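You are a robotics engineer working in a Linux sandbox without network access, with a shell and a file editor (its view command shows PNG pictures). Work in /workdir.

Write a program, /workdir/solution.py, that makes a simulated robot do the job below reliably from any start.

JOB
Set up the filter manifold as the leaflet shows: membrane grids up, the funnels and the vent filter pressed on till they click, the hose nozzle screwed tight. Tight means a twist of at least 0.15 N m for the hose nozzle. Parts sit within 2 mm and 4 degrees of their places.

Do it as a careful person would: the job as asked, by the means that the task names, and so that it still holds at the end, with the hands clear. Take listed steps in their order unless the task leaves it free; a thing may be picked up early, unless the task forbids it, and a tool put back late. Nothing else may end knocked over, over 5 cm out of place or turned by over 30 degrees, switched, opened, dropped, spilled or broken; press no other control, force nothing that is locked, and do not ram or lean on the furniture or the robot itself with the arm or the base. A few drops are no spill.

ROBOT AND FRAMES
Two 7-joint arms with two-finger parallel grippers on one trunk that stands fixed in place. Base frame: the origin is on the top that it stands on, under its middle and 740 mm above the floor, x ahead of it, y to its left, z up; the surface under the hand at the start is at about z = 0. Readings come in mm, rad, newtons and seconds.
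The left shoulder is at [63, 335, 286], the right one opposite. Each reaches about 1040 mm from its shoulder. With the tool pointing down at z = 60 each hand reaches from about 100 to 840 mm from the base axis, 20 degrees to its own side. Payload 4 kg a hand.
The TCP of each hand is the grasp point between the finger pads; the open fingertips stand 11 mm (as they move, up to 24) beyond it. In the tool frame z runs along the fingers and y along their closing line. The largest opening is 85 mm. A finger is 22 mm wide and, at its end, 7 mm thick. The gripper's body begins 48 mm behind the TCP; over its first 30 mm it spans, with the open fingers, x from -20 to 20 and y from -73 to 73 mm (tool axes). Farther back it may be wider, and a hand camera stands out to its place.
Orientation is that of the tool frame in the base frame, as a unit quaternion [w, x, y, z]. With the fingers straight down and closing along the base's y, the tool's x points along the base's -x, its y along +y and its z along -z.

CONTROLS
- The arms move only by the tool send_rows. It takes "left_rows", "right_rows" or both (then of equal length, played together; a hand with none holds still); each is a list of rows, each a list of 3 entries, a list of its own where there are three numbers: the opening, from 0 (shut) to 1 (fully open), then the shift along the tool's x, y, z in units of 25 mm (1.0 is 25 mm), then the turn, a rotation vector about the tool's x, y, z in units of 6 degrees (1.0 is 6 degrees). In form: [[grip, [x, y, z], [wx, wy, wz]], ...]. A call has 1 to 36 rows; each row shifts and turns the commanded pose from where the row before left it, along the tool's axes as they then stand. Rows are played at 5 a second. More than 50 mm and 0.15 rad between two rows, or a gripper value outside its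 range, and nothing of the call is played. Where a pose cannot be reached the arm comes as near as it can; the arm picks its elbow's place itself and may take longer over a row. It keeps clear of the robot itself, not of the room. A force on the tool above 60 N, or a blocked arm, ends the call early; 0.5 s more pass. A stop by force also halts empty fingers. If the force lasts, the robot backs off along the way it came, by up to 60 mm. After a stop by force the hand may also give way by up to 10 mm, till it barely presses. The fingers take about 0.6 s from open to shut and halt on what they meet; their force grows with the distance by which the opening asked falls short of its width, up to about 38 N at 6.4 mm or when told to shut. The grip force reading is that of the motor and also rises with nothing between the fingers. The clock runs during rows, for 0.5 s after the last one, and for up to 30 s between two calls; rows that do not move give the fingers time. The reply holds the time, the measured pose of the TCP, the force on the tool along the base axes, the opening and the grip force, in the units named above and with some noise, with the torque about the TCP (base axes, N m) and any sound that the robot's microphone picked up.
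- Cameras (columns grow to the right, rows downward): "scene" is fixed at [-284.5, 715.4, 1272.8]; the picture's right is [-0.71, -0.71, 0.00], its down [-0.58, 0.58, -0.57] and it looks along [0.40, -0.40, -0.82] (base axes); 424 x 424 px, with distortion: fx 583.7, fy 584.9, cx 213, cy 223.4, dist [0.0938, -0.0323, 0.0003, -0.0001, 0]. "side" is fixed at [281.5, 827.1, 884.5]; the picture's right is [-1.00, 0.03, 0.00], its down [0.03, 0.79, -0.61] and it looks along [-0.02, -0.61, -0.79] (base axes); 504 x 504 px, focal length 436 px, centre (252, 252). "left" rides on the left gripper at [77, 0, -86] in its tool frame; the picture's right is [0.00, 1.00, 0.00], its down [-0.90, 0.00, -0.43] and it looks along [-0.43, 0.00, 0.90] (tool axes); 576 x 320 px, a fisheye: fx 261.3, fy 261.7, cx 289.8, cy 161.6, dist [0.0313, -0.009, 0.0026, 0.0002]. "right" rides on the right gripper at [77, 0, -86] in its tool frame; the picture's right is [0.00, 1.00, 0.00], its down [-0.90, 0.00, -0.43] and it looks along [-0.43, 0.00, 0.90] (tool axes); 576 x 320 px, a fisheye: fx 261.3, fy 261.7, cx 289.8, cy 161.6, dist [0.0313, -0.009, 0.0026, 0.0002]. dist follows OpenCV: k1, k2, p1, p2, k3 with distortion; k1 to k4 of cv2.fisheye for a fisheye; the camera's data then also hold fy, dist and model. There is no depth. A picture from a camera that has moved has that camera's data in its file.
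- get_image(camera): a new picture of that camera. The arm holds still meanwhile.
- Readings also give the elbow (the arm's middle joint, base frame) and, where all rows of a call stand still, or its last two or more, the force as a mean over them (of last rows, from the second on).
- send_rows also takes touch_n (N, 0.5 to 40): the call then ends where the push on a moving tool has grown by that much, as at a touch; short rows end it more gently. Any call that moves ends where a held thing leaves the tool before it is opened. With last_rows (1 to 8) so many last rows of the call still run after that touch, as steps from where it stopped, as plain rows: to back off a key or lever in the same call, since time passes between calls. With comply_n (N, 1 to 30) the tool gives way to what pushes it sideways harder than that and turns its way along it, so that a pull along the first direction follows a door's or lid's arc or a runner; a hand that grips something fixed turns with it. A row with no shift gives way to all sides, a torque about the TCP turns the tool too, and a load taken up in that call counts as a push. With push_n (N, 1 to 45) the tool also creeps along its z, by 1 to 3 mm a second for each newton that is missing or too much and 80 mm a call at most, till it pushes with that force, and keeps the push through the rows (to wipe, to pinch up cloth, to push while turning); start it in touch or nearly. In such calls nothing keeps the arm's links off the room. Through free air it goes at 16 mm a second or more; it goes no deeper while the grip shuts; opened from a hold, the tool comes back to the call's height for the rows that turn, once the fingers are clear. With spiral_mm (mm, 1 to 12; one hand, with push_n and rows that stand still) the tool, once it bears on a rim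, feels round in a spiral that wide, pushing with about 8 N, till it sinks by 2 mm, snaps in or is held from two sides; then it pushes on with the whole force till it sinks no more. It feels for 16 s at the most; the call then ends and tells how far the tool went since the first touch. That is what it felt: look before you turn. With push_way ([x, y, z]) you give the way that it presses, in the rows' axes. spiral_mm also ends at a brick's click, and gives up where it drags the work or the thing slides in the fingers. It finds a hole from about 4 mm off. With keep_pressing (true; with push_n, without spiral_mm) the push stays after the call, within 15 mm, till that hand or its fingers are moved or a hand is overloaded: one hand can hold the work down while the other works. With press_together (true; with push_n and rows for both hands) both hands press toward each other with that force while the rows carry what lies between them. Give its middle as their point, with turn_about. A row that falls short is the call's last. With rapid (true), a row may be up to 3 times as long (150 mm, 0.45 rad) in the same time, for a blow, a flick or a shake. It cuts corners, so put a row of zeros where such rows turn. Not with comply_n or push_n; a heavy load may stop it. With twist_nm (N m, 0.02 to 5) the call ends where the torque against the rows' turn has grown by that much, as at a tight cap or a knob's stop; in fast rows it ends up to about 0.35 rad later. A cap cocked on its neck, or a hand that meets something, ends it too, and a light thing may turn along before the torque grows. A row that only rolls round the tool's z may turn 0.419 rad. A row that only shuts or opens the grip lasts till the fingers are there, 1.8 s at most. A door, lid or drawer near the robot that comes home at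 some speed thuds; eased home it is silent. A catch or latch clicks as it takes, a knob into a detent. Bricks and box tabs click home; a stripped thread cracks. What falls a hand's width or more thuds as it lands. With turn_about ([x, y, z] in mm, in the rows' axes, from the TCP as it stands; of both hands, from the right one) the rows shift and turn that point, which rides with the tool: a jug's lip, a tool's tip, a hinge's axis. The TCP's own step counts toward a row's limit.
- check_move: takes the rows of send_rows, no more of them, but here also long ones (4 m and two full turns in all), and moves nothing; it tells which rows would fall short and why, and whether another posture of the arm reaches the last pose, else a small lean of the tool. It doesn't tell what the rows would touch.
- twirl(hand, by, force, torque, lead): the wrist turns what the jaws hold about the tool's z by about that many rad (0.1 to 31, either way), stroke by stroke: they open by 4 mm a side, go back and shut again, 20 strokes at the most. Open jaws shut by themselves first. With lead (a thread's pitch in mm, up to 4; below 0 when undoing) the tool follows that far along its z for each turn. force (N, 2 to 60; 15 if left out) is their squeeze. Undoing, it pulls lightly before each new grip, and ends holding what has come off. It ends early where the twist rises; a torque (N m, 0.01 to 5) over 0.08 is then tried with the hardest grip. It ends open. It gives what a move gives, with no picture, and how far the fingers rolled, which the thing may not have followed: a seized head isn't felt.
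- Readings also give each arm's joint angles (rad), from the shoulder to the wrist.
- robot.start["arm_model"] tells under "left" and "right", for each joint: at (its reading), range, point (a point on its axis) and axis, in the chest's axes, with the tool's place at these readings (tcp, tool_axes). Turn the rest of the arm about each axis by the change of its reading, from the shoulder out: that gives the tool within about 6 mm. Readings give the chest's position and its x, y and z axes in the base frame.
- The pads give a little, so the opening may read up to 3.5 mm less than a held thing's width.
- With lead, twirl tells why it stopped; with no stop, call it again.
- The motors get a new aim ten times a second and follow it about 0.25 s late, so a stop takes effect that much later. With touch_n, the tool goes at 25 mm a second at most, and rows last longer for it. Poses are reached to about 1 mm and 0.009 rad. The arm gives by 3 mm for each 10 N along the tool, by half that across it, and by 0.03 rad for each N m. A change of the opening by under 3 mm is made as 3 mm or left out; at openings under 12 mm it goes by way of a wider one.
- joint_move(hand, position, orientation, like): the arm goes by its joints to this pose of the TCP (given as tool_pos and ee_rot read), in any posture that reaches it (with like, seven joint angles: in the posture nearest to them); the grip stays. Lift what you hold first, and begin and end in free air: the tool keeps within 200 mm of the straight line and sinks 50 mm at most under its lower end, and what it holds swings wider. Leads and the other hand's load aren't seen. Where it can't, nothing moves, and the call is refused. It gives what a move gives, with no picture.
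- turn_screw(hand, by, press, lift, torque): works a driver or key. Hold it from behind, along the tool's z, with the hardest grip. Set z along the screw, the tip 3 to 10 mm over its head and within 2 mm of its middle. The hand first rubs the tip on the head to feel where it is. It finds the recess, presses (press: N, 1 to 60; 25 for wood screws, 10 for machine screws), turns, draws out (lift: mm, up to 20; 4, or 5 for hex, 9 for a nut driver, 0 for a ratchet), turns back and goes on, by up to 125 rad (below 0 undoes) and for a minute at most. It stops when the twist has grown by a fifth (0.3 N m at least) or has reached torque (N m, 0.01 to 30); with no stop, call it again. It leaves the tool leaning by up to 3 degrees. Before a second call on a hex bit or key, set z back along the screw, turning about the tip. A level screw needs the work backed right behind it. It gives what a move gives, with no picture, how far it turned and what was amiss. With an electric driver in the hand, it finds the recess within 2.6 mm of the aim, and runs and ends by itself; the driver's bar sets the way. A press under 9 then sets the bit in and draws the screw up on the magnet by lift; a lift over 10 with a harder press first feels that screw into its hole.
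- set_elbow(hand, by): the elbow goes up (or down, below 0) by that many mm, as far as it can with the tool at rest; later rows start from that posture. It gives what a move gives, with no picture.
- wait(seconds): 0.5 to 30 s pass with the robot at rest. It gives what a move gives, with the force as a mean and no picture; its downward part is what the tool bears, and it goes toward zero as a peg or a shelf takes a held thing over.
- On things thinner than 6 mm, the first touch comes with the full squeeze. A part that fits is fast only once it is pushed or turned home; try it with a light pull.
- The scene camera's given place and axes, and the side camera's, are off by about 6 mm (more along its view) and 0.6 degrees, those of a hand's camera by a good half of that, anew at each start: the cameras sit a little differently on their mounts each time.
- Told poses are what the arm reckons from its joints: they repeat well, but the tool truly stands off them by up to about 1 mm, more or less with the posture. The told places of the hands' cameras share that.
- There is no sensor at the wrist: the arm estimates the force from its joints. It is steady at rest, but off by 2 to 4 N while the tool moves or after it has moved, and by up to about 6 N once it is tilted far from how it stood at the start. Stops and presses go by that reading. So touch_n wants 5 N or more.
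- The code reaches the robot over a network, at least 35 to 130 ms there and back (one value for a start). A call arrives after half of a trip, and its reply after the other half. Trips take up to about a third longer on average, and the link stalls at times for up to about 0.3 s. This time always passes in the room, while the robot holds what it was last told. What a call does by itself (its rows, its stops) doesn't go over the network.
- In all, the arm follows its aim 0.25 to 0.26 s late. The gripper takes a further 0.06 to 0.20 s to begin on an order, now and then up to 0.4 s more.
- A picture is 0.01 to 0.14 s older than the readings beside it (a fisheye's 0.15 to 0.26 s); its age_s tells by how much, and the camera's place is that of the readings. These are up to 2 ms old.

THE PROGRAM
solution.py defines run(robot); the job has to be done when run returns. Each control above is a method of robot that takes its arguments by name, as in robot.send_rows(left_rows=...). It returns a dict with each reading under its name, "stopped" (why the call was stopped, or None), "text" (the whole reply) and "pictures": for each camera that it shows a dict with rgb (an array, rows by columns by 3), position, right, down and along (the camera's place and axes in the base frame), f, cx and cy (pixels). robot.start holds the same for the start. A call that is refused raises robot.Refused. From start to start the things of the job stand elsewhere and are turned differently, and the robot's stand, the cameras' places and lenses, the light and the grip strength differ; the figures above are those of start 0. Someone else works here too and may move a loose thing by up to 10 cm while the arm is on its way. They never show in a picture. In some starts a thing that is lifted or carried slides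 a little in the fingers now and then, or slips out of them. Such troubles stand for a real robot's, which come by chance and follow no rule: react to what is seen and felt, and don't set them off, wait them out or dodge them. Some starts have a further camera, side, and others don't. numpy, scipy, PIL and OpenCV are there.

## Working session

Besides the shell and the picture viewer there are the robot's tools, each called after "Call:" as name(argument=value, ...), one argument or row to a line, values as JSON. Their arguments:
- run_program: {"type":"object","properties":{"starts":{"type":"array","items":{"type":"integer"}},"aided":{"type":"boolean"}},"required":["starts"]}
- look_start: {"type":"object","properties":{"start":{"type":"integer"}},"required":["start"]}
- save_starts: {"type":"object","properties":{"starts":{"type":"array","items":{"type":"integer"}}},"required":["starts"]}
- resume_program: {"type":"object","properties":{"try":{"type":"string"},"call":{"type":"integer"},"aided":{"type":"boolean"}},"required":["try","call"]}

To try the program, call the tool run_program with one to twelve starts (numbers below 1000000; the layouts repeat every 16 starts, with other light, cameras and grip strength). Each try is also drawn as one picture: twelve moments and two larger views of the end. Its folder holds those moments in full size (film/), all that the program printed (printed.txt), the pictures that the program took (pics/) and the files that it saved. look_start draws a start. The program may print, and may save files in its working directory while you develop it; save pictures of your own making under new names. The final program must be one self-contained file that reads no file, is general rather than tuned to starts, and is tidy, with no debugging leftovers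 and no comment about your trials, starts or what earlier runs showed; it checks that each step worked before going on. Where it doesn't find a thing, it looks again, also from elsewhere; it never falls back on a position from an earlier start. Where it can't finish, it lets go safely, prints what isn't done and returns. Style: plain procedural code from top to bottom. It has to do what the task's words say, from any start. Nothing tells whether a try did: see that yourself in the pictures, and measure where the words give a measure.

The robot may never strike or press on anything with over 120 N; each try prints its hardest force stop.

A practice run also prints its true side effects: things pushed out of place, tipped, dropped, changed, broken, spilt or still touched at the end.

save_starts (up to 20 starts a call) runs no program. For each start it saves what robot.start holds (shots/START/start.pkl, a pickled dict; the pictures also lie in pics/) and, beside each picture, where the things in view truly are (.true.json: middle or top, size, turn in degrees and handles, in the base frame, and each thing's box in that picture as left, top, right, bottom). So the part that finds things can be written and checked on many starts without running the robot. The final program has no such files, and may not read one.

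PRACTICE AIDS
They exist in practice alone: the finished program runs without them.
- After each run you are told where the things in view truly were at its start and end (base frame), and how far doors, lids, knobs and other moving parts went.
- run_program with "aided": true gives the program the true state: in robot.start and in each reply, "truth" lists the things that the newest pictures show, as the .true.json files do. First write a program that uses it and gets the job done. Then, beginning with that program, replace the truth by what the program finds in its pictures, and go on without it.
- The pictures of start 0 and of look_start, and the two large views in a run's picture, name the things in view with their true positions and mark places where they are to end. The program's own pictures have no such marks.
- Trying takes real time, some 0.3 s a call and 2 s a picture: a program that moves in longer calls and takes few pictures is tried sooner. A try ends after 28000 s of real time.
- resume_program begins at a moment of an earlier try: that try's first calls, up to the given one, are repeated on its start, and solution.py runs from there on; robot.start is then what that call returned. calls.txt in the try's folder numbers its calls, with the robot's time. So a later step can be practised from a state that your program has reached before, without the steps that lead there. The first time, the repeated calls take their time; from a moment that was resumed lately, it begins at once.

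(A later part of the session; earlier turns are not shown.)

Call:
run_program(
  starts=[73,74,76,83,84,85,86,87,88,89,90,91],
  aided=true,
)

```text
start 73: the program ran to its end; ended at 1008 s after 590 calls; force stops 0; side effects: none; picture: runs/049_start73/film.png
truly, at the start (base frame, mm): steel manifold middle [192.0, -135.0, 51.0], turned -96.0 degrees; rubber bung middle [74.0, 180.0, 15.0], turned -126.0 degrees; rubber bung middle [174.0, 163.0, 15.0], turned -74.0 degrees; filter base middle [315.0, 282.0, 28.0], turned -101.0 degrees; filter base middle [302.0, 218.0, 28.0], turned -101.0 degrees; filter base middle [290.0, 154.0, 28.0], turned -101.0 degrees; membrane disc middle [288.0, -445.0, 25.0], turned -99.0 degrees; membrane disc middle [277.0, -509.0, 25.0], turned -99.0 degrees; membrane disc middle [267.0, -573.0, 25.0], turned -99.0 degrees; filter funnel middle [74.0, -424.0, 34.0], turned -85.0 degrees; filter funnel middle [160.0, -476.0, 34.0], turned -96.0 degrees; filter funnel middle [130.0, -624.0, 34.0], turned -107.0 degrees; vent filter middle [202.0, 325.0, 28.0], turned -67.0 degrees; hose nozzle middle [306.0, -310.0, 21.0], turned -75.0 degrees; leaflet middle [482.0, -253.0, 133.0], turned -98.0 degrees; membrane rest middle [277.0, -509.0, 11.0], turned -99.0 degrees
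truly, at the end (base frame, mm): steel manifold middle [192.0, -135.0, 51.0], turned -96.0 degrees; rubber bung middle [192.0, -136.0, 101.0], turned 56.0 degrees; rubber bung middle [182.0, -235.0, 101.0], turned -18.0 degrees; filter base middle [201.0, -36.0, 111.0], turned -87.0 degrees; filter base middle [191.0, -136.0, 111.0], turned -161.0 degrees; filter base middle [181.0, -235.0, 111.0], turned 4.0 degrees; membrane disc middle [201.0, -36.0, 134.0], turned 19.0 degrees; membrane disc middle [181.0, -235.0, 134.0], turned 65.0 degrees; membrane disc middle [192.0, -136.0, 134.0], turned 35.0 degrees; filter funnel middle [201.0, -36.0, 161.0], turned 124.0 degrees; filter funnel middle [191.0, -136.0, 161.0], turned -29.0 degrees; filter funnel middle [181.0, -235.0, 161.0], turned -62.0 degrees; vent filter middle [208.0, 29.0, 86.0], turned -82.0 degrees; hose nozzle middle [176.0, -300.0, 89.0], turned -165.0 degrees; membrane rest middle [277.0, -509.0, 11.0], turned -99.0 degrees; vent block middle [202.0, 325.0, 9.0], turned -67.0 degrees
calls 591 pics 57 cpu 42

start 74: the program ran to its end; ended at 1019 s after 577 calls; force stops 0; side effects: none; picture: runs/049_start74/film.png
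truly, at the start (base frame, mm): steel manifold middle [217.0, 5.0, 51.0], turned -88.0 degrees; rubber bung middle [233.0, 267.0, 15.0], turned -67.0 degrees; rubber bung middle [195.0, 333.0, 15.0], turned -106.0 degrees; rubber bung middle [230.0, 392.0, 15.0], turned -90.0 degrees; filter base middle [325.0, 450.0, 28.0], turned -64.0 degrees; filter base middle [353.0, 391.0, 28.0], turned -64.0 degrees; filter base middle [381.0, 333.0, 28.0], turned -64.0 degrees; membrane disc middle [355.0, -292.0, 25.0], turned -76.0 degrees; membrane disc middle [371.0, -355.0, 25.0], turned -76.0 degrees; membrane disc middle [387.0, -418.0, 25.0], turned -76.0 degrees; filter funnel middle [348.0, -166.0, 34.0], turned -93.0 degrees; filter funnel middle [205.0, -258.0, 34.0], turned -99.0 degrees; filter funnel middle [179.0, -358.0, 34.0], turned -120.0 degrees; vent filter middle [217.0, 455.0, 28.0], turned -79.0 degrees; hose nozzle middle [396.0, -93.0, 21.0], turned -95.0 degrees; leaflet middle [555.0, -37.0, 133.0], turned -83.0 degrees
truly, at the end (base frame, mm): steel manifold middle [216.0, 4.0, 51.0], turned -88.0 degrees; rubber bung middle [219.0, -96.0, 101.0], turned -143.0 degrees; rubber bung middle [213.0, 105.0, 101.0], turned -89.0 degrees; rubber bung middle [217.0, 5.0, 101.0], turned -88.0 degrees; filter base middle [213.0, 105.0, 111.0], turned 162.0 degrees; filter base middle [217.0, 4.0, 111.0], turned -140.0 degrees; filter base middle [219.0, -96.0, 111.0], turned -123.0 degrees; membrane disc middle [213.0, 105.0, 134.0], turned -73.0 degrees; membrane disc middle [219.0, -96.0, 134.0], turned -151.0 degrees; membrane disc middle [218.0, 4.0, 134.0], turned -78.0 degrees; filter funnel middle [219.0, -96.0, 161.0], turned -93.0 degrees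; filter funnel middle [217.0, 4.0, 161.0], turned -144.0 degrees; filter funnel middle [213.0, 105.0, 161.0], turned 45.0 degrees; vent filter middle [210.0, 169.0, 86.0], turned 116.0 degrees; hose nozzle middle [222.0, -161.0, 89.0], turned -35.0 degrees; vent block middle [217.0, 455.0, 9.0], turned -79.0 degrees
calls 578 pics 52 cpu 39

start 76: the program ran to its end; ended at 957 s after 555 calls; force stops 0; side effects: none; picture: runs/049_start76/film.png
truly, at the start (base frame, mm): steel manifold middle [231.0, -199.0, 51.0], turned -87.0 degrees; rubber bung middle [358.0, -37.0, 15.0], turned -63.0 degrees; rubber bung middle [227.0, 109.0, 15.0], turned -73.0 degrees; rubber bung middle [127.0, 139.0, 15.0], turned -91.0 degrees; filter base middle [319.0, 236.0, 28.0], turned -54.0 degrees; filter base middle [357.0, 184.0, 28.0], turned -54.0 degrees; filter base middle [396.0, 132.0, 28.0], turned -54.0 degrees; membrane disc middle [381.0, -482.0, 25.0], turned -53.0 degrees; membrane disc middle [420.0, -533.0, 25.0], turned -53.0 degrees; membrane disc middle [459.0, -585.0, 25.0], turned -53.0 degrees; filter funnel middle [260.0, -467.0, 34.0], turned -104.0 degrees; filter funnel middle [137.0, -504.0, 34.0], turned -65.0 degrees; filter funnel middle [150.0, -644.0, 34.0], turned -101.0 degrees; vent filter middle [220.0, 297.0, 28.0], turned -108.0 degrees; hose nozzle middle [324.0, -320.0, 21.0], turned -81.0 degrees; membrane rest middle [420.0, -533.0, 11.0], turned -53.0 degrees
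truly, at the end (base frame, mm): steel manifold middle [231.0, -199.0, 51.0], turned -87.0 degrees; rubber bung middle [231.0, -199.0, 101.0], turned -67.0 degrees; rubber bung middle [236.0, -298.0, 101.0], turned -58.0 degrees; rubber bung middle [225.0, -99.0, 101.0], turned -51.0 degrees; filter base middle [224.0, -99.0, 111.0], turned 173.0 degrees; filter base middle [232.0, -199.0, 111.0], turned 21.0 degrees; filter base middle [236.0, -298.0, 111.0], turned -100.0 degrees; membrane disc middle [236.0, -298.0, 134.0], turned 38.0 degrees; membrane disc middle [232.0, -199.0, 134.0], turned 127.0 degrees; membrane disc middle [224.0, -99.0, 134.0], turned -55.0 degrees; filter funnel middle [232.0, -199.0, 161.0], turned -29.0 degrees; filter funnel middle [224.0, -99.0, 161.0], turned 25.0 degrees; filter funnel middle [236.0, -298.0, 161.0], turned -162.0 degrees; vent filter middle [222.0, -34.0, 86.0], turned -109.0 degrees; hose nozzle middle [240.0, -364.0, 89.0], turned -95.0 degrees; membrane rest middle [420.0, -533.0, 11.0], turned -53.0 degrees
calls 556 pics 51 cpu 36

start 83: the program ran to its end; ended at 1054 s after 582 calls; force stops 0; side effects: none; picture: runs/049_start83/film.png
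truly, at the start (base frame, mm): steel manifold middle [223.0, -89.0, 51.0], turned -93.0 degrees; rubber bung middle [238.0, 173.0, 15.0], turned -90.0 degrees; rubber bung middle [117.0, 194.0, 15.0], turned -121.0 degrees; rubber bung middle [246.0, 337.0, 15.0], turned -73.0 degrees; filter base middle [344.0, 285.0, 28.0], turned -75.0 degrees; filter base middle [361.0, 223.0, 28.0], turned -75.0 degrees; filter base middle [378.0, 160.0, 28.0], turned -75.0 degrees; membrane disc middle [355.0, -399.0, 25.0], turned -94.0 degrees; membrane disc middle [350.0, -463.0, 25.0], turned -94.0 degrees; membrane disc middle [345.0, -528.0, 25.0], turned -94.0 degrees; filter funnel middle [236.0, -371.0, 34.0], turned -97.0 degrees; filter funnel middle [155.0, -437.0, 34.0], turned -88.0 degrees; filter funnel middle [172.0, -521.0, 34.0], turned -116.0 degrees; vent filter middle [164.0, 271.0, 28.0], turned -119.0 degrees; hose nozzle middle [336.0, -325.0, 21.0], turned -71.0 degrees; leaflet middle [546.0, -202.0, 133.0], turned -80.0 degrees
truly, at the end (base frame, mm): steel manifold middle [223.0, -89.0, 51.0], turned -93.0 degrees; rubber bung middle [224.0, -88.0, 101.0], turned -123.0 degrees; rubber bung middle [218.0, -188.0, 101.0], turned -75.0 degrees; rubber bung middle [228.0, 11.0, 101.0], turned -99.0 degrees; filter base middle [228.0, 12.0, 111.0], turned 150.0 degrees; filter base middle [224.0, -88.0, 111.0], turned -121.0 degrees; filter base middle [218.0, -188.0, 111.0], turned -60.0 degrees; membrane disc middle [224.0, -88.0, 134.0], turned -95.0 degrees; membrane disc middle [217.0, -188.0, 134.0], turned 115.0 degrees; membrane disc middle [228.0, 12.0, 134.0], turned -95.0 degrees; filter funnel middle [224.0, -88.0, 161.0], turned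 -51.0 degrees; filter funnel middle [228.0, 12.0, 161.0], turned 91.0 degrees; filter funnel middle [218.0, -188.0, 161.0], turned -56.0 degrees; vent filter middle [232.0, 76.0, 86.0], turned 31.0 degrees; hose nozzle middle [214.0, -253.0, 89.0], turned -75.0 degrees; membrane rest middle [350.0, -463.0, 11.0], turned -94.0 degrees
calls 583 pics 57 cpu 45

start 84: the program ran to its end; ended at 1132 s after 621 calls; force stops 0; side effects: none; picture: runs/049_start84/film.png
truly, at the start (base frame, mm): steel manifold middle [205.0, 11.0, 51.0], turned -102.0 degrees; rubber bung middle [157.0, 303.0, 15.0], turned -86.0 degrees; rubber bung middle [261.0, 332.0, 15.0], turned -102.0 degrees; rubber bung middle [258.0, 428.0, 15.0], turned -92.0 degrees; filter base middle [355.0, 398.0, 28.0], turned -97.0 degrees; filter base middle [347.0, 334.0, 28.0], turned -97.0 degrees; filter base middle [340.0, 269.0, 28.0], turned -97.0 degrees; membrane disc middle [349.0, -281.0, 25.0], turned -98.0 degrees; membrane disc middle [340.0, -346.0, 25.0], turned -98.0 degrees; membrane disc middle [331.0, -410.0, 25.0], turned -98.0 degrees; filter funnel middle [162.0, -280.0, 34.0], turned -87.0 degrees; filter funnel middle [256.0, -342.0, 34.0], turned -89.0 degrees; filter funnel middle [236.0, -419.0, 34.0], turned -88.0 degrees; vent filter middle [258.0, 506.0, 28.0], turned -63.0 degrees; hose nozzle middle [346.0, -180.0, 21.0], turned -77.0 degrees; membrane rest middle [340.0, -346.0, 11.0], turned -98.0 degrees
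truly, at the end (base frame, mm): steel manifold middle [205.0, 11.0, 51.0], turned -102.0 degrees; rubber bung middle [226.0, 109.0, 101.0], turned 134.0 degrees; rubber bung middle [205.0, 11.0, 101.0], turned -108.0 degrees; rubber bung middle [185.0, -87.0, 101.0], turned -93.0 degrees; filter base middle [184.0, -86.0, 111.0], turned 41.0 degrees; filter base middle [205.0, 11.0, 111.0], turned 68.0 degrees; filter base middle [226.0, 109.0, 111.0], turned -83.0 degrees; membrane disc middle [184.0, -86.0, 134.0], turned -158.0 degrees; membrane disc middle [205.0, 11.0, 134.0], turned -128.0 degrees; membrane disc middle [227.0, 109.0, 134.0], turned -100.0 degrees; filter funnel middle [205.0, 11.0, 161.0], turned -102.0 degrees; filter funnel middle [184.0, -86.0, 161.0], turned -89.0 degrees; filter funnel middle [226.0, 109.0, 161.0], turned 92.0 degrees; vent filter middle [239.0, 173.0, 86.0], turned 177.0 degrees; hose nozzle middle [172.0, -151.0, 89.0], turned -168.0 degrees; vent block middle [258.0, 506.0, 9.0], turned -63.0 degrees
calls 622 pics 62 cpu 95

start 85: the program ran to its end; ended at 1590 s after 733 calls; force stops 0; side effects: none; picture: runs/049_start85/film.png
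truly, at the start (base frame, mm): steel manifold middle [198.0, 162.0, 51.0], turned -94.0 degrees; rubber bung middle [181.0, 414.0, 15.0], turned -101.0 degrees; rubber bung middle [77.0, 493.0, 15.0], turned -75.0 degrees; rubber bung middle [178.0, 528.0, 15.0], turned -54.0 degrees; filter base middle [346.0, 591.0, 28.0], turned -118.0 degrees; filter base middle [316.0, 534.0, 28.0], turned -118.0 degrees; filter base middle [285.0, 476.0, 28.0], turned -118.0 degrees; membrane disc middle [304.0, -122.0, 25.0], turned -86.0 degrees; membrane disc middle [309.0, -187.0, 25.0], turned -86.0 degrees; membrane disc middle [314.0, -252.0, 25.0], turned -86.0 degrees; filter funnel middle [85.0, -105.0, 34.0], turned -71.0 degrees; filter funnel middle [216.0, -172.0, 34.0], turned -106.0 degrees; filter funnel middle [71.0, -222.0, 34.0], turned -70.0 degrees; vent filter middle [102.0, 583.0, 28.0], turned -98.0 degrees; hose nozzle middle [307.0, -38.0, 21.0], turned -60.0 degrees; leaflet middle [508.0, 148.0, 133.0], turned -91.0 degrees
truly, at the end (base frame, mm): steel manifold middle [198.0, 162.0, 51.0], turned -94.0 degrees; rubber bung middle [205.0, 261.0, 101.0], turned 157.0 degrees; rubber bung middle [198.0, 162.0, 101.0], turned -141.0 degrees; rubber bung middle [191.0, 62.0, 101.0], turned -106.0 degrees; filter base middle [191.0, 62.0, 111.0], turned 61.0 degrees; filter base middle [199.0, 162.0, 111.0], turned 137.0 degrees; filter base middle [205.0, 261.0, 111.0], turned -148.0 degrees; membrane disc middle [191.0, 62.0, 134.0], turned -161.0 degrees; membrane disc middle [199.0, 162.0, 134.0], turned -27.0 degrees; membrane disc middle [205.0, 261.0, 134.0], turned -10.0 degrees; filter funnel middle [191.0, 62.0, 161.0], turned 34.0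 degrees; filter funnel middle [199.0, 162.0, 161.0], turned 135.0 degrees; filter funnel middle [-13.0, -285.0, 28.0], turned -57.0 degrees; vent filter middle [208.0, 327.0, 86.0], turned -54.0 degrees; hose nozzle middle [187.0, -3.0, 89.0], turned -29.0 degrees; vent block middle [102.0, 583.0, 9.0], turned -98.0 degrees
Not done: the funnel on the port at 100 mm from the middle of the manifold.
calls 734 pics 86 cpu 247

start 86: the program ran to its end; ended at 971 s after 547 calls; force stops 0; side effects: none; picture: runs/049_start86/film.png
truly, at the start (base frame, mm): steel manifold middle [207.0, 102.0, 51.0], turned -98.0 degrees; rubber bung middle [214.0, 360.0, 15.0], turned -86.0 degrees; rubber bung middle [152.0, 396.0, 15.0], turned -93.0 degrees; rubber bung middle [216.0, 540.0, 15.0], turned -93.0 degrees; filter base middle [341.0, 529.0, 28.0], turned -73.0 degrees; filter base middle [360.0, 467.0, 28.0], turned -73.0 degrees; filter base middle [380.0, 405.0, 28.0], turned -73.0 degrees; membrane disc middle [329.0, -202.0, 25.0], turned -97.0 degrees; membrane disc middle [321.0, -267.0, 25.0], turned -97.0 degrees; membrane disc middle [313.0, -331.0, 25.0], turned -97.0 degrees; filter funnel middle [221.0, -157.0, 34.0], turned -93.0 degrees; filter funnel middle [121.0, -194.0, 34.0], turned -60.0 degrees; filter funnel middle [199.0, -329.0, 34.0], turned -65.0 degrees; vent filter middle [156.0, 560.0, 28.0], turned -93.0 degrees; hose nozzle middle [346.0, -135.0, 21.0], turned -94.0 degrees; leaflet middle [540.0, -1.0, 133.0], turned -90.0 degrees
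truly, at the end (base frame, mm): steel manifold middle [207.0, 102.0, 51.0], turned -98.0 degrees; rubber bung middle [208.0, 102.0, 101.0], turned -109.0 degrees; rubber bung middle [221.0, 201.0, 101.0], turned -78.0 degrees; rubber bung middle [193.0, 3.0, 101.0], turned -108.0 degrees; filter base middle [222.0, 202.0, 111.0], turned -118.0 degrees; filter base middle [208.0, 102.0, 111.0], turned -147.0 degrees; filter base middle [193.0, 3.0, 111.0], turned 63.0 degrees; membrane disc middle [193.0, 3.0, 134.0], turned -157.0 degrees; membrane disc middle [209.0, 102.0, 134.0], turned -157.0 degrees; membrane disc middle [222.0, 202.0, 134.0], turned -114.0 degrees; filter funnel middle [193.0, 3.0, 161.0], turned 43.0 degrees; filter funnel middle [208.0, 102.0, 161.0], turned 150.0 degrees; filter funnel middle [222.0, 202.0, 161.0], turned -80.0 degrees; vent filter middle [230.0, 266.0, 86.0], turned -153.0 degrees; hose nozzle middle [185.0, -61.0, 89.0], turned -35.0 degrees; vent block middle [156.0, 559.0, 9.0], turned -93.0 degrees
calls 548 pics 51 cpu 39

start 87: the program ran to its end; ended at 1094 s after 607 calls; force stops 0; side effects: none; picture: runs/049_start87/film.png
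truly, at the start (base frame, mm): steel manifold middle [217.0, 214.0, 51.0], turned -96.0 degrees; rubber bung middle [291.0, 514.0, 15.0], turned -85.0 degrees; rubber bung middle [112.0, 461.0, 15.0], turned -88.0 degrees; rubber bung middle [335.0, 604.0, 15.0], turned -73.0 degrees; filter base middle [358.0, 504.0, 28.0], turned -90.0 degrees; filter base middle [358.0, 439.0, 28.0], turned -90.0 degrees; filter base middle [359.0, 374.0, 28.0], turned -90.0 degrees; membrane disc middle [337.0, -90.0, 25.0], turned -87.0 degrees; membrane disc middle [341.0, -155.0, 25.0], turned -87.0 degrees; membrane disc middle [345.0, -220.0, 25.0], turned -87.0 degrees; filter funnel middle [127.0, -82.0, 34.0], turned -56.0 degrees; filter funnel middle [227.0, -158.0, 34.0], turned -85.0 degrees; filter funnel middle [127.0, -189.0, 34.0], turned -111.0 degrees; vent filter middle [253.0, 690.0, 28.0], turned -96.0 degrees; hose nozzle middle [330.0, -20.0, 21.0], turned -91.0 degrees; drying block middle [358.0, 439.0, 13.0], turned -90.0 degrees
truly, at the end (base frame, mm): steel manifold middle [218.0, 214.0, 51.0], turned -96.0 degrees; rubber bung middle [209.0, 115.0, 101.0], turned -86.0 degrees; rubber bung middle [228.0, 313.0, 101.0], turned -115.0 degrees; rubber bung middle [218.0, 214.0, 101.0], turned -154.0 degrees; filter base middle [228.0, 313.0, 111.0], turned 179.0 degrees; filter base middle [208.0, 115.0, 111.0], turned 59.0 degrees; filter base middle [218.0, 213.0, 111.0], turned -119.0 degrees; membrane disc middle [228.0, 313.0, 134.0], turned -117.0 degrees; membrane disc middle [217.0, 214.0, 134.0], turned -11.0 degrees; membrane disc middle [209.0, 115.0, 134.0], turned -162.0 degrees; filter funnel middle [208.0, 115.0, 161.0], turned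 34.0 degrees; filter funnel middle [218.0, 213.0, 161.0], turned -40.0 degrees; filter funnel middle [228.0, 313.0, 161.0], turned -35.0 degrees; vent filter middle [235.0, 378.0, 86.0], turned -54.0 degrees; vent block middle [253.0, 690.0, 9.0], turned -96.0 degrees; drying block middle [359.0, 438.0, 13.0], turned -90.0 degrees
calls 608 pics 60 cpu 50

start 88: the program ran to its end; ended at 1008 s after 578 calls; force stops 0; side effects: none; picture: runs/049_start88/film.png
truly, at the start (base frame, mm): steel manifold middle [236.0, 109.0, 51.0], turned -87.0 degrees; rubber bung middle [296.0, 379.0, 15.0], turned -75.0 degrees; rubber bung middle [174.0, 358.0, 15.0], turned -91.0 degrees; rubber bung middle [361.0, 479.0, 15.0], turned -73.0 degrees; filter base middle [361.0, 379.0, 28.0], turned -90.0 degrees; filter base middle [361.0, 314.0, 28.0], turned -90.0 degrees; filter base middle [361.0, 249.0, 28.0], turned -90.0 degrees; membrane disc middle [423.0, -143.0, 25.0], turned -70.0 degrees; membrane disc middle [445.0, -204.0, 25.0], turned -70.0 degrees; membrane disc middle [467.0, -266.0, 25.0], turned -70.0 degrees; filter funnel middle [227.0, -154.0, 34.0], turned -84.0 degrees; filter funnel middle [275.0, -248.0, 34.0], turned -60.0 degrees; filter funnel middle [191.0, -335.0, 34.0], turned -100.0 degrees; vent filter middle [247.0, 576.0, 28.0], turned -92.0 degrees; hose nozzle middle [363.0, -69.0, 21.0], turned -64.0 degrees; leaflet middle [541.0, 182.0, 133.0], turned -95.0 degrees
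truly, at the end (base frame, mm): steel manifold middle [236.0, 109.0, 51.0], turned -88.0 degrees; rubber bung middle [236.0, 109.0, 101.0], turned -72.0 degrees; rubber bung middle [232.0, 210.0, 101.0], turned 95.0 degrees; rubber bung middle [240.0, 9.0, 101.0], turned -108.0 degrees; filter base middle [236.0, 110.0, 111.0], turned 74.0 degrees; filter base middle [232.0, 210.0, 111.0], turned -136.0 degrees; filter base middle [239.0, 9.0, 111.0], turned -136.0 degrees; membrane disc middle [235.0, 110.0, 134.0], turned -71.0 degrees; membrane disc middle [239.0, 9.0, 134.0], turned -160.0 degrees; membrane disc middle [232.0, 210.0, 134.0], turned 80.0 degrees; filter funnel middle [239.0, 9.0, 161.0], turned 37.0 degrees; filter funnel middle [236.0, 110.0, 161.0], turned 60.0 degrees; filter funnel middle [232.0, 210.0, 161.0], turned -102.0 degrees; vent filter middle [229.0, 274.0, 86.0], turned -152.0 degrees; hose nozzle middle [243.0, -56.0, 89.0], turned 55.0 degrees; vent block middle [247.0, 576.0, 9.0], turned -92.0 degrees
calls 579 pics 51 cpu 38

start 89: the program ran to its end; ended at 1010 s after 559 calls; force stops 1, the hardest at 60 N; side effects: none; picture: runs/049_start89/film.png
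truly, at the start (base frame, mm): steel manifold middle [191.0, -135.0, 51.0], turned -96.0 degrees; rubber bung middle [83.0, 41.0, 15.0], turned -101.0 degrees; rubber bung middle [74.0, 180.0, 15.0], turned -126.0 degrees; rubber bung middle [174.0, 163.0, 15.0], turned -74.0 degrees; filter base middle [315.0, 282.0, 28.0], turned -101.0 degrees; filter base middle [302.0, 218.0, 28.0], turned -101.0 degrees; filter base middle [290.0, 154.0, 28.0], turned -101.0 degrees; membrane disc middle [288.0, -445.0, 25.0], turned -99.0 degrees; membrane disc middle [277.0, -509.0, 25.0], turned -99.0 degrees; membrane disc middle [266.0, -573.0, 25.0], turned -99.0 degrees; filter funnel middle [74.0, -424.0, 34.0], turned -85.0 degrees; filter funnel middle [160.0, -476.0, 34.0], turned -96.0 degrees; filter funnel middle [129.0, -624.0, 34.0], turned -107.0 degrees; vent filter middle [202.0, 325.0, 28.0], turned -67.0 degrees; hose nozzle middle [306.0, -310.0, 21.0], turned -75.0 degrees; membrane carton middle [605.0, -570.0, 35.0], turned -94.0 degrees
truly, at the end (base frame, mm): steel manifold middle [191.0, -136.0, 51.0], turned -96.0 degrees; rubber bung middle [201.0, -37.0, 101.0], turned -95.0 degrees; rubber bung middle [191.0, -136.0, 101.0], turned -155.0 degrees; rubber bung middle [181.0, -235.0, 101.0], turned -38.0 degrees; filter base middle [201.0, -37.0, 111.0], turned 124.0 degrees; filter base middle [191.0, -136.0, 111.0], turned -161.0 degrees; filter base middle [180.0, -235.0, 111.0], turned -5.0 degrees; membrane disc middle [180.0, -235.0, 134.0], turned 21.0 degrees; membrane disc middle [201.0, -37.0, 134.0], turned -99.0 degrees; membrane disc middle [191.0, -136.0, 134.0], turned 155.0 degrees; filter funnel middle [201.0, -37.0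, 161.0], turned 125.0 degrees; filter funnel middle [191.0, -136.0, 161.0], turned -7.0 degrees; filter funnel middle [180.0, -235.0, 161.0], turned -62.0 degrees; vent filter middle [208.0, 29.0, 86.0], turned -82.0 degrees; hose nozzle middle [175.0, -300.0, 89.0], turned -165.0 degrees; membrane rest middle [277.0, -509.0, 11.0], turned -99.0 degrees
calls 560 pics 51 cpu 39

start 90: the program ran to its end; ended at 1186 s after 645 calls; force stops 0; side effects: none; picture: runs/049_start90/film.png
truly, at the start (base frame, mm): steel manifold middle [217.0, 5.0, 51.0], turned -88.0 degrees; rubber bung middle [233.0, 267.0, 15.0], turned -67.0 degrees; rubber bung middle [195.0, 333.0, 15.0], turned -106.0 degrees; rubber bung middle [230.0, 392.0, 15.0], turned -90.0 degrees; filter base middle [325.0, 450.0, 28.0], turned -64.0 degrees; filter base middle [353.0, 391.0, 28.0], turned -64.0 degrees; filter base middle [381.0, 333.0, 28.0], turned -64.0 degrees; membrane disc middle [355.0, -292.0, 25.0], turned -76.0 degrees; membrane disc middle [371.0, -355.0, 25.0], turned -76.0 degrees; membrane disc middle [387.0, -418.0, 25.0], turned -76.0 degrees; filter funnel middle [348.0, -166.0, 34.0], turned -93.0 degrees; filter funnel middle [205.0, -258.0, 34.0], turned -99.0 degrees; filter funnel middle [179.0, -358.0, 34.0], turned -120.0 degrees; vent filter middle [217.0, 455.0, 28.0], turned -79.0 degrees; hose nozzle middle [396.0, -93.0, 21.0], turned -95.0 degrees; leaflet middle [555.0, -37.0, 133.0], turned -83.0 degrees
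truly, at the end (base frame, mm): steel manifold middle [217.0, 5.0, 51.0], turned -88.0 degrees; rubber bung middle [217.0, 5.0, 101.0], turned -131.0 degrees; filter base middle [213.0, 105.0, 111.0], turned 159.0 degrees; filter base middle [217.0, 5.0, 111.0], turned -140.0 degrees; filter base middle [221.0, -95.0, 111.0], turned -124.0 degrees; membrane disc middle [213.0, 106.0, 134.0], turned -77.0 degrees; membrane disc middle [221.0, -95.0, 134.0], turned -149.0 degrees; membrane disc middle [218.0, 6.0, 134.0], turned -77.0 degrees; filter funnel middle [221.0, -95.0, 161.0], turned -93.0 degrees; filter funnel middle [217.0, 5.0, 161.0], turned -136.0 degrees; filter funnel middle [213.0, 105.0, 161.0], turned 45.0 degrees; vent filter middle [210.0, 170.0, 86.0], turned 115.0 degrees; hose nozzle middle [224.0, -160.0, 89.0], turned 177.0 degrees; vent block middle [217.0, 455.0, 9.0], turned -79.0 degrees; drying block middle [353.0, 391.0, 13.0], turned -64.0 degrees
calls 646 pics 63 cpu 50

start 91: the program ran to its end; ended at 1020 s after 575 calls; force stops 0; side effects: none; picture: runs/049_start91/film.png
truly, at the start (base frame, mm): steel manifold middle [230.0, -2.0, 51.0], turned -92.0 degrees; rubber bung middle [124.0, 228.0, 15.0], turned -96.0 degrees; rubber bung middle [173.0, 290.0, 15.0], turned -94.0 degrees; rubber bung middle [193.0, 370.0, 15.0], turned -85.0 degrees; filter base middle [327.0, 385.0, 28.0], turned -98.0 degrees; filter base middle [319.0, 321.0, 28.0], turned -98.0 degrees; filter base middle [310.0, 256.0, 28.0], turned -98.0 degrees; membrane disc middle [355.0, -285.0, 25.0], turned -89.0 degrees; membrane disc middle [356.0, -350.0, 25.0], turned -89.0 degrees; membrane disc middle [358.0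, -415.0, 25.0], turned -89.0 degrees; filter funnel middle [265.0, -264.0, 34.0], turned -92.0 degrees; filter funnel middle [170.0, -293.0, 34.0], turned -75.0 degrees; filter funnel middle [224.0, -465.0, 34.0], turned -61.0 degrees; vent filter middle [125.0, 453.0, 28.0], turned -93.0 degrees; hose nozzle middle [359.0, -90.0, 21.0], turned -98.0 degrees; leaflet middle [555.0, -97.0, 133.0], turned -75.0 degrees
truly, at the end (base frame, mm): steel manifold middle [230.0, -2.0, 51.0], turned -92.0 degrees; rubber bung middle [227.0, -102.0, 101.0], turned -73.0 degrees; rubber bung middle [230.0, -2.0, 101.0], turned -71.0 degrees; rubber bung middle [233.0, 98.0, 101.0], turned -162.0 degrees; filter base middle [226.0, -102.0, 111.0], turned 51.0 degrees; filter base middle [234.0, 98.0, 111.0], turned -99.0 degrees; filter base middle [230.0, -2.0, 111.0], turned -143.0 degrees; membrane disc middle [230.0, -3.0, 134.0], turned -89.0 degrees; membrane disc middle [226.0, -102.0, 134.0], turned -168.0 degrees; membrane disc middle [234.0, 97.0, 134.0], turned -89.0 degrees; filter funnel middle [226.0, -102.0, 161.0], turned 13.0 degrees; filter funnel middle [234.0, 98.0, 161.0], turned 135.0 degrees; filter funnel middle [230.0, -2.0, 161.0], turned 30.0 degrees; vent filter middle [235.0, 163.0, 86.0], turned 102.0 degrees; hose nozzle middle [225.0, -167.0, 89.0], turned -174.0 degrees; vent block middle [125.0, 453.0, 9.0], turned -93.0 degrees
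calls 576 pics 51 cpu 40
```

```bash
cd /workdir; ls runs | tail -15; wc -l dev/*.py | tail -80; tail -60 runs/049_start85/said.txt
```

```text
048_start80
048_start81
048_start82
049_start73
049_start74
049_start76
049_start83
049_start84
049_start85
049_start86
049_start87
049_start88
049_start89
049_start90
049_start91
    20 dev/lay.py
    40 dev/lib0.py
   102 dev/lib1.py
    11 dev/sh.py
    13 dev/su.py
    17 dev/t1.py
    17 dev/t10.py
    18 dev/t11.py
    10 dev/t12.py
     9 dev/t13.py
    16 dev/t14.py
    19 dev/t15.py
    25 dev/t16.py
    12 dev/t17.py
    31 dev/t18.py
    15 dev/t19.py
    14 dev/t2.py
     5 dev/t20.py
    17 dev/t21.py
    14 dev/t22.py
    22 dev/t23.py
    15 dev/t24.py
    38 dev/t3.py
     8 dev/t30.py
    22 dev/t31.py
    26 dev/t32.py
    11 dev/t33.py
    20 dev/t34.py
    32 dev/t35.py
    12 dev/t36.py
    22 dev/t37.py
    19 dev/t38.py
     8 dev/t39.py
    15 dev/t4.py
    11 dev/t40.py
    11 dev/t41.py
     9 dev/t42.py
    18 dev/t43.py
    15 dev/t44.py
    30 dev/t45.py
    12 dev/t46.py
     9 dev/t47.py
    12 dev/t48.py
    26 dev/t49.py
     6 dev/t5.py
    15 dev/t50.py
     8 dev/t51.py
    46 dev/t52.py
    15 dev/t53.py
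    14 dev/t54.py
    26 dev/t55.py
    30 dev/t56.py
    27 dev/t57.py
    25 dev/t58.py
    13 dev/t59.py
    16 dev/t6.py
    27 dev/t60.py
    29 dev/t61.py
    15 dev/t7.py
     9 dev/t8.py
     9 dev/t9.py
    85 dev/t_survey.py
    97 dev/t_survey2.py
    39 dev/vt.py
    18 dev/walls.py
    30 dev/x_drop.py
     3 dev/x_first.py
    31 dev/x_jm.py
     3 dev/x_nofunnel.py
     3 dev/x_nozzle.py
    16 dev/x_rand.py
    15 dev/x_replay.py
    15 dev/x_screw.py
    23 dev/x_sw.py
    16 dev/x_sw2.py
     8 dev/x_sw3.py
    20 dev/x_sw4.py
    34 dev/x_under.py
    19 dev/x_unw.py
  3707 total
 659 funnel 100 None t 1236.3
 659   FREE UP None
 659   DRAW None
 665   examine funnel [-15.4 -286.1 28.4] [13.4 -266.8 28.2] [-0.83 -0.56 0.00] 0.52 err [-1.8 -0.80 0.30] tilt 90 89
 665   ring 41.9 3.3
 665 funnel 100 None t 1263.8
 665   FREE UP None
 665   DRAW None
 671   examine funnel [-14.8 -285.8 28.3] [13.4 -266.6 28.4] [-0.83 -0.56 0.00] 0.51 err [-1.8 -0.70 0.50] tilt 90 89
 671   ring 41.1 3.4
 671 funnel 100 None t 1292.6
 671   FREE UP None
 671   DRAW None
 677   examine funnel [-14.8 -285.7 28.4] [13.1 -266.7 27.6] [-0.83 -0.56 0.00] 0.51 err [-2.1 -0.60 -0.30] tilt 90 89
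 677   ring 42.2 3.3
 677 funnel 100 None t 1320.3
 677   FREE UP None
 677   DRAW None
 683   examine funnel [-15.1 -285.6 28.4] [13.2 -266.7 28.3] [-0.83 -0.56 0.00] 0.52 err [-1.9 -0.80 0.40] tilt 90 89
 683   ring 41.6 3.7
 683 funnel 100 None t 1348.6
 683   FREE UP None
 683   DRAW None
 689   examine funnel [-14.9 -285.8 28.3] [13.4 -266.6 28.3] [-0.83 -0.56 0.00] 0.52 err [-1.8 -0.60 0.40] tilt 90 89
 689   ring 41.3 3.7
 689 funnel 100 None t 1378.2
 689   FREE UP None
 689   DRAW None
 695   examine funnel [-14.8 -285.6 28.4] [13.1 -266.9 27.8] [-0.83 -0.56 0.00] 0.51 err [-2.2 -0.80 -0.20] tilt 90 89
 695   ring 41.6 3.7
 695 funnel 100 None t 1405.3
 695   FREE UP None
 695   DRAW None
 701   examine funnel [-15.2 -285.8 28.4] [13.2 -266.6 28.1] [-0.83 -0.56 0.00] 0.51 err [-2.1 -0.50 0.10] tilt 90 89
 701   ring 41.0 3.4
 701 funnel 100 None t 1432.5
 701   FREE UP None
 701   DRAW None
 707   examine funnel [-15.1 -285.5 28.4] [13.3 -266.4 28.3] [-0.83 -0.56 0.00] 0.50 err [-1.9 -0.40 0.50] tilt 90 89
 707   ring 41.8 4.0
 707 funnel 100 None t 1459.4
 707   FREE UP None
 707   DRAW None
 713   examine funnel [-14.9 -285.4 28.3] [13.3 -266.5 28.0] [-0.83 -0.56 0.00] 0.51 err [-1.9 -0.40 -0.00] tilt 90 89
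 713   ring 41.7 3.5
 713 funnel 100 None t 1488.0
 713   FREE UP None
 713   DRAW None
 719   examine funnel [-14.9 -285.4 28.4] [12.9 -266.8 27.8] [-0.83 -0.55 0.00] 0.50 err [-2.4 -0.60 -0.10] tilt 90 89
 719   ring 41.3 3.4
 719 funnel 100 None t 1515.1
 719   FREE UP None
 719   DRAW None
 725   examine funnel [-15.4 -285.6 28.4] [13.1 -266.6 28.2] [-0.83 -0.56 -0.00] 0.50 err [-2.2 -0.50 0.20] tilt 90 89
 725   ring 41.4 3.8
 725 funnel 100 None t 1543.7
 725   FREE UP None
 725   DRAW None
 731   examine funnel [-15.2 -285.5 28.5] [13.5 -266.5 28.5] [-0.83 -0.56 0.00] 0.50 err [-1.8 -0.40 0.50] tilt 90 89
 731   ring 42.6 3.5
```

```bash
cd /workdir; grep -n "" runs/049_start85/said.txt | sed -n '/ 5[0-9][0-9] /,$p' | head -150 | cut -c1-200; cat runs/049_start85/printed.txt | tail; wc -l dev/{a_head,b_motion,c_vision,d_find,e_plan,f_job}.py
```

```text
97: 500   lowered [0.02 0.37 -1.5 0.01 0.14 0.00] [2.6 2.0 1.5] True False
98: 503   seat [0.01 -0.04 0.05] 1.6 0.86 err [0.60 0.60 0.10] tilt 2 0
99: 503   grid 44.7
100: 503 membrane 0 direct right 0.00 [310.0 -186.0 45.6 -60.0 0.00 -0.00] 0.26 t 899.7
101: 506   sight membrane [309.3 -186.2 22.0] [-0.75 -0.25 0.05] 0.96 err [0.30 0.80 0.00] tilt 0 0
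102: 506   grid 43.9
103: 514   shut 40.0 34.7 [-1.3 0.40 -1.7]
104: 515   carry 125
105: 518   hold [-0.32 0.26 -0.04] [0.24 0.17 0.00] 0.85 0.83 40.0 err [-1.6 0.80 -1.0] tilt 0 1
106: 518   support filter base [0.54 1.8 0.00] 0.92
107: 521   lowered [-0.23 0.04 -1.6 -0.11 0.21 0.11] [-0.80 0.00 1.8] True False
108: 524   seat [0.15 0.11 0.00] 0.97 0.93 err [-0.40 0.00 0.00] tilt 1 0
109: 524   grid 46.7
110: 524 membrane 100 direct right 0.00 [314.0 -250.0 45.6 0.00 0.00 -0.00] 1.8 t 932.7
111: 527   sight membrane [314.0 -251.0 22.0] [-0.04 -1.0 0.03] 0.94 err [-0.00 1.0 0.00] tilt 0 0
112: 527   grid 31.3
113: 535   shut 40.0 34.3 [-0.70 0.00 0.20]
114: 536   carry 125
115: 539   hold [-0.42 0.66 -0.01] [-0.33 -0.05 0.00] 0.63 0.53 39.6 err [-1.0 -0.00 -0.60] tilt 0 0
116: 539   support filter base [-0.17 1.9 0.01] 0.91
117: 542   lowered [-0.39 0.33 -0.76 0.21 0.15 0.21] [0.30 1.3 1.1] True False
118: 545   seat [0.06 0.03 0.43] 0.93 0.93 err [-0.30 0.70 0.40] tilt 1 0
119: 545   grid 39.3
120: 545 funnel -100 direct left 0.00 [86.0 -106.0 62.0 -105.0 0.00 -0.00] 0.00 t 968.1
121: 551   sight funnel [84.2 -105.3 -0.04] [-1.8 0.65 -0.04] 0.74 err [-0.80 -0.30 -0.00] tilt 0 0
122: 555   shut 56.4 34.6 [-0.30 -1.3 0.70]
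123: 556   carry 150
124: 559   hold [-0.56 0.55 0.35] [-0.18 -0.24 0.00] 0.71 0.67 56.4 err [0.10 -0.70 0.40] tilt 1 0
125: 559   support membrane [-1.1 -0.51 -0.01] 0.88
126: 559   grid 37.0
127: 564   lowered [0.57 -0.28 0.11 -0.11 0.06 0.10] [0.50 -0.60 0.00] True False
128: 572   pressed 8 18.7 True
129: 576 funnel 0 direct left 0.00 [216.0 -172.0 62.0 0.00 0.00 -0.00] 0.09 t 1024.0
130: 579   sight funnel [214.9 -171.9 -0.00] [-1.1 0.14 -0.00] 0.57 err [-1.1 0.10 -0.00] tilt 0 0
131: 587   shut 54.5 35.1 [-0.10 -0.80 -1.7]
132: 588   carry 275
133: 591   hold [3.0 0.15 -2.5] [-0.47 0.23 0.00] 0.49 0.57 54.5 err [-2.1 -1.6 0.80] tilt 0 0
134: 591   support membrane [-0.87 -0.86 0.00] 0.90
135: 591   grid 43.7
136: 599   lowered [-0.13 -0.65 1.00 0.00 -0.02 -0.07] [0.00 0.30 1.5] True False
137: 606   pressed 7 19.8 True
138: 610 funnel 100 direct left -16.0 [71.9 -220.9 64.3 30.0 -16.0 -0.00] 3.1 t 1075.3
139: 613   sight funnel [69.6 -222.5 0.11] [-0.42 -0.51 0.11] 0.60 err [-1.4 -0.50 0.10] tilt 0 0
140: 620   shut 55.5 34.2 [-1.8 -0.10 0.20]
141: 621   carry 275
142: 622   SLIP [114.8 -163.9 273.9]
143: 634   likely 96 [2.0 -270.0 28.0] 0.41 [306.0 -202.0 28.0] 0.34 [304.0 -170.0 28.0] 0.33 [308.0 -240.0 28.0] 0.33 err [-76.2 -225.9 146.9] tilt 0 0
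144: 639   straighten [28 -20 77 104 19 81 -25] 85
145: 643   straightened [-10 -18 36 120 11 76 -19]
146: 646   examine funnel [2.0 -270.0 27.8] [13.5 -267.0 27.8] [-0.83 -0.56 0.01] 0.51 err [-1.7 -0.90 0.10] tilt 90 89
147: 646   ring 41.1 4.1
148: 646 funnel 100 None t 1182.8
149: 646   FREE UP None
150: 646   DRAW None
151: 652   examine funnel [-14.7 -285.9 28.2] [12.9 -266.7 27.7] [-0.83 -0.56 0.00] 0.52 err [-2.2 -0.70 -0.10] tilt 90 89
152: 652   ring 39.9 3.5
153: 652 funnel 100 None t 1206.2
154: 652   FREE UP None
155: 652   DRAW None
156: 659   examine funnel [-15.2 -285.7 28.3] [12.9 -267.1 27.7] [-0.83 -0.56 0.00] 0.51 err [-2.4 -1.1 -0.20] tilt 90 89
157: 659   ring 42.3 3.5
158: 659 funnel 100 None t 1236.3
159: 659   FREE UP None
160: 659   DRAW None
161: 665   examine funnel [-15.4 -286.1 28.4] [13.4 -266.8 28.2] [-0.83 -0.56 0.00] 0.52 err [-1.8 -0.80 0.30] tilt 90 89
162: 665   ring 41.9 3.3
163: 665 funnel 100 None t 1263.8
164: 665   FREE UP None
165: 665   DRAW None
166: 671   examine funnel [-14.8 -285.8 28.3] [13.4 -266.6 28.4] [-0.83 -0.56 0.00] 0.51 err [-1.8 -0.70 0.50] tilt 90 89
167: 671   ring 41.1 3.4
168: 671 funnel 100 None t 1292.6
169: 671   FREE UP None
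170: 671   DRAW None
171: 677   examine funnel [-14.8 -285.7 28.4] [13.1 -266.7 27.6] [-0.83 -0.56 0.00] 0.51 err [-2.1 -0.60 -0.30] tilt 90 89
172: 677   ring 42.2 3.3
173: 677 funnel 100 None t 1320.3
174: 677   FREE UP None
175: 677   DRAW None
176: 683   examine funnel [-15.1 -285.6 28.4] [13.2 -266.7 28.3] [-0.83 -0.56 0.00] 0.52 err [-1.9 -0.80 0.40] tilt 90 89
177: 683   ring 41.6 3.7
178: 683 funnel 100 None t 1348.6
179: 683   FREE UP None
180: 683   DRAW None
181: 689   examine funnel [-14.9 -285.8 28.3] [13.4 -266.6 28.3] [-0.83 -0.56 0.00] 0.52 err [-1.8 -0.60 0.40] tilt 90 89
182: 689   ring 41.3 3.7
183: 689 funnel 100 None t 1378.2
184: 689   FREE UP None
185: 689   DRAW None
186: 695   examine funnel [-14.8 -285.6 28.4] [13.1 -266.9 27.8] [-0.83 -0.56 0.00] 0.51 err [-2.2 -0.80 -0.20] tilt 90 89
187: 695   ring 41.6 3.7
188: 695 funnel 100 None t 1405.3
189: 695   FREE UP None
190: 695   DRAW None
191: 701   examine funnel [-15.2 -285.8 28.4] [13.2 -266.6 28.1] [-0.83 -0.56 0.00] 0.51 err [-2.1 -0.50 0.10] tilt 90 89
192: 701   ring 41.0 3.4
193: 701 funnel 100 None t 1432.5
194: 701   FREE UP None
195: 701   DRAW None
196: 707   examine funnel [-15.1 -285.5 28.4] [13.3 -266.4 28.3] [-0.83 -0.56 0.00] 0.50 err [-1.9 -0.40 0.50] tilt 90 89
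197: 707   ring 41.8 4.0
198: 707 funnel 100 None t 1459.4
199: 707   FREE UP None
200: 707   DRAW None
201: 713   examine funnel [-14.9 -285.4 28.3] [13.3 -266.5 28.0] [-0.83 -0.56 0.00] 0.51 err [-1.9 -0.40 -0.00] tilt 90 89
202: 713   ring 41.7 3.5
203: 713 funnel 100 None t 1488.0
204: 713   FREE UP None
205: 713   DRAW None
206: 719   examine funnel [-14.9 -285.4 28.4] [12.9 -266.8 27.8] [-0.83 -0.55 0.00] 0.50 err [-2.4 -0.60 -0.10] tilt 90 89
207: 719   ring 41.3 3.4
208: 719 funnel 100 None t 1515.1
209: 719   FREE UP None
210: 719   DRAW None
211: 725   examine funnel [-15.4 -285.6 28.4] [13.1 -266.6 28.2] [-0.83 -0.56 -0.00] 0.50 err [-2.2 -0.50 0.20] tilt 90 89
212: 725   ring 41.4 3.8
213: 725 funnel 100 None t 1543.7
214: 725   FREE UP None
215: 725   DRAW None
216: 731   examine funnel [-15.2 -285.5 28.5] [13.5 -266.5 28.5] [-0.83 -0.56 0.00] 0.50 err [-1.8 -0.40 0.50] tilt 90 89
217: 731   ring 42.6 3.5
Not done: the funnel on the port at 100 mm from the middle of the manifold.
calls 734 pics 86 cpu 247
  169 dev/a_head.py
  198 dev/b_motion.py
  225 dev/c_vision.py
  160 dev/d_find.py
  310 dev/e_plan.py
  666 dev/f_job.py
 1728 total
```

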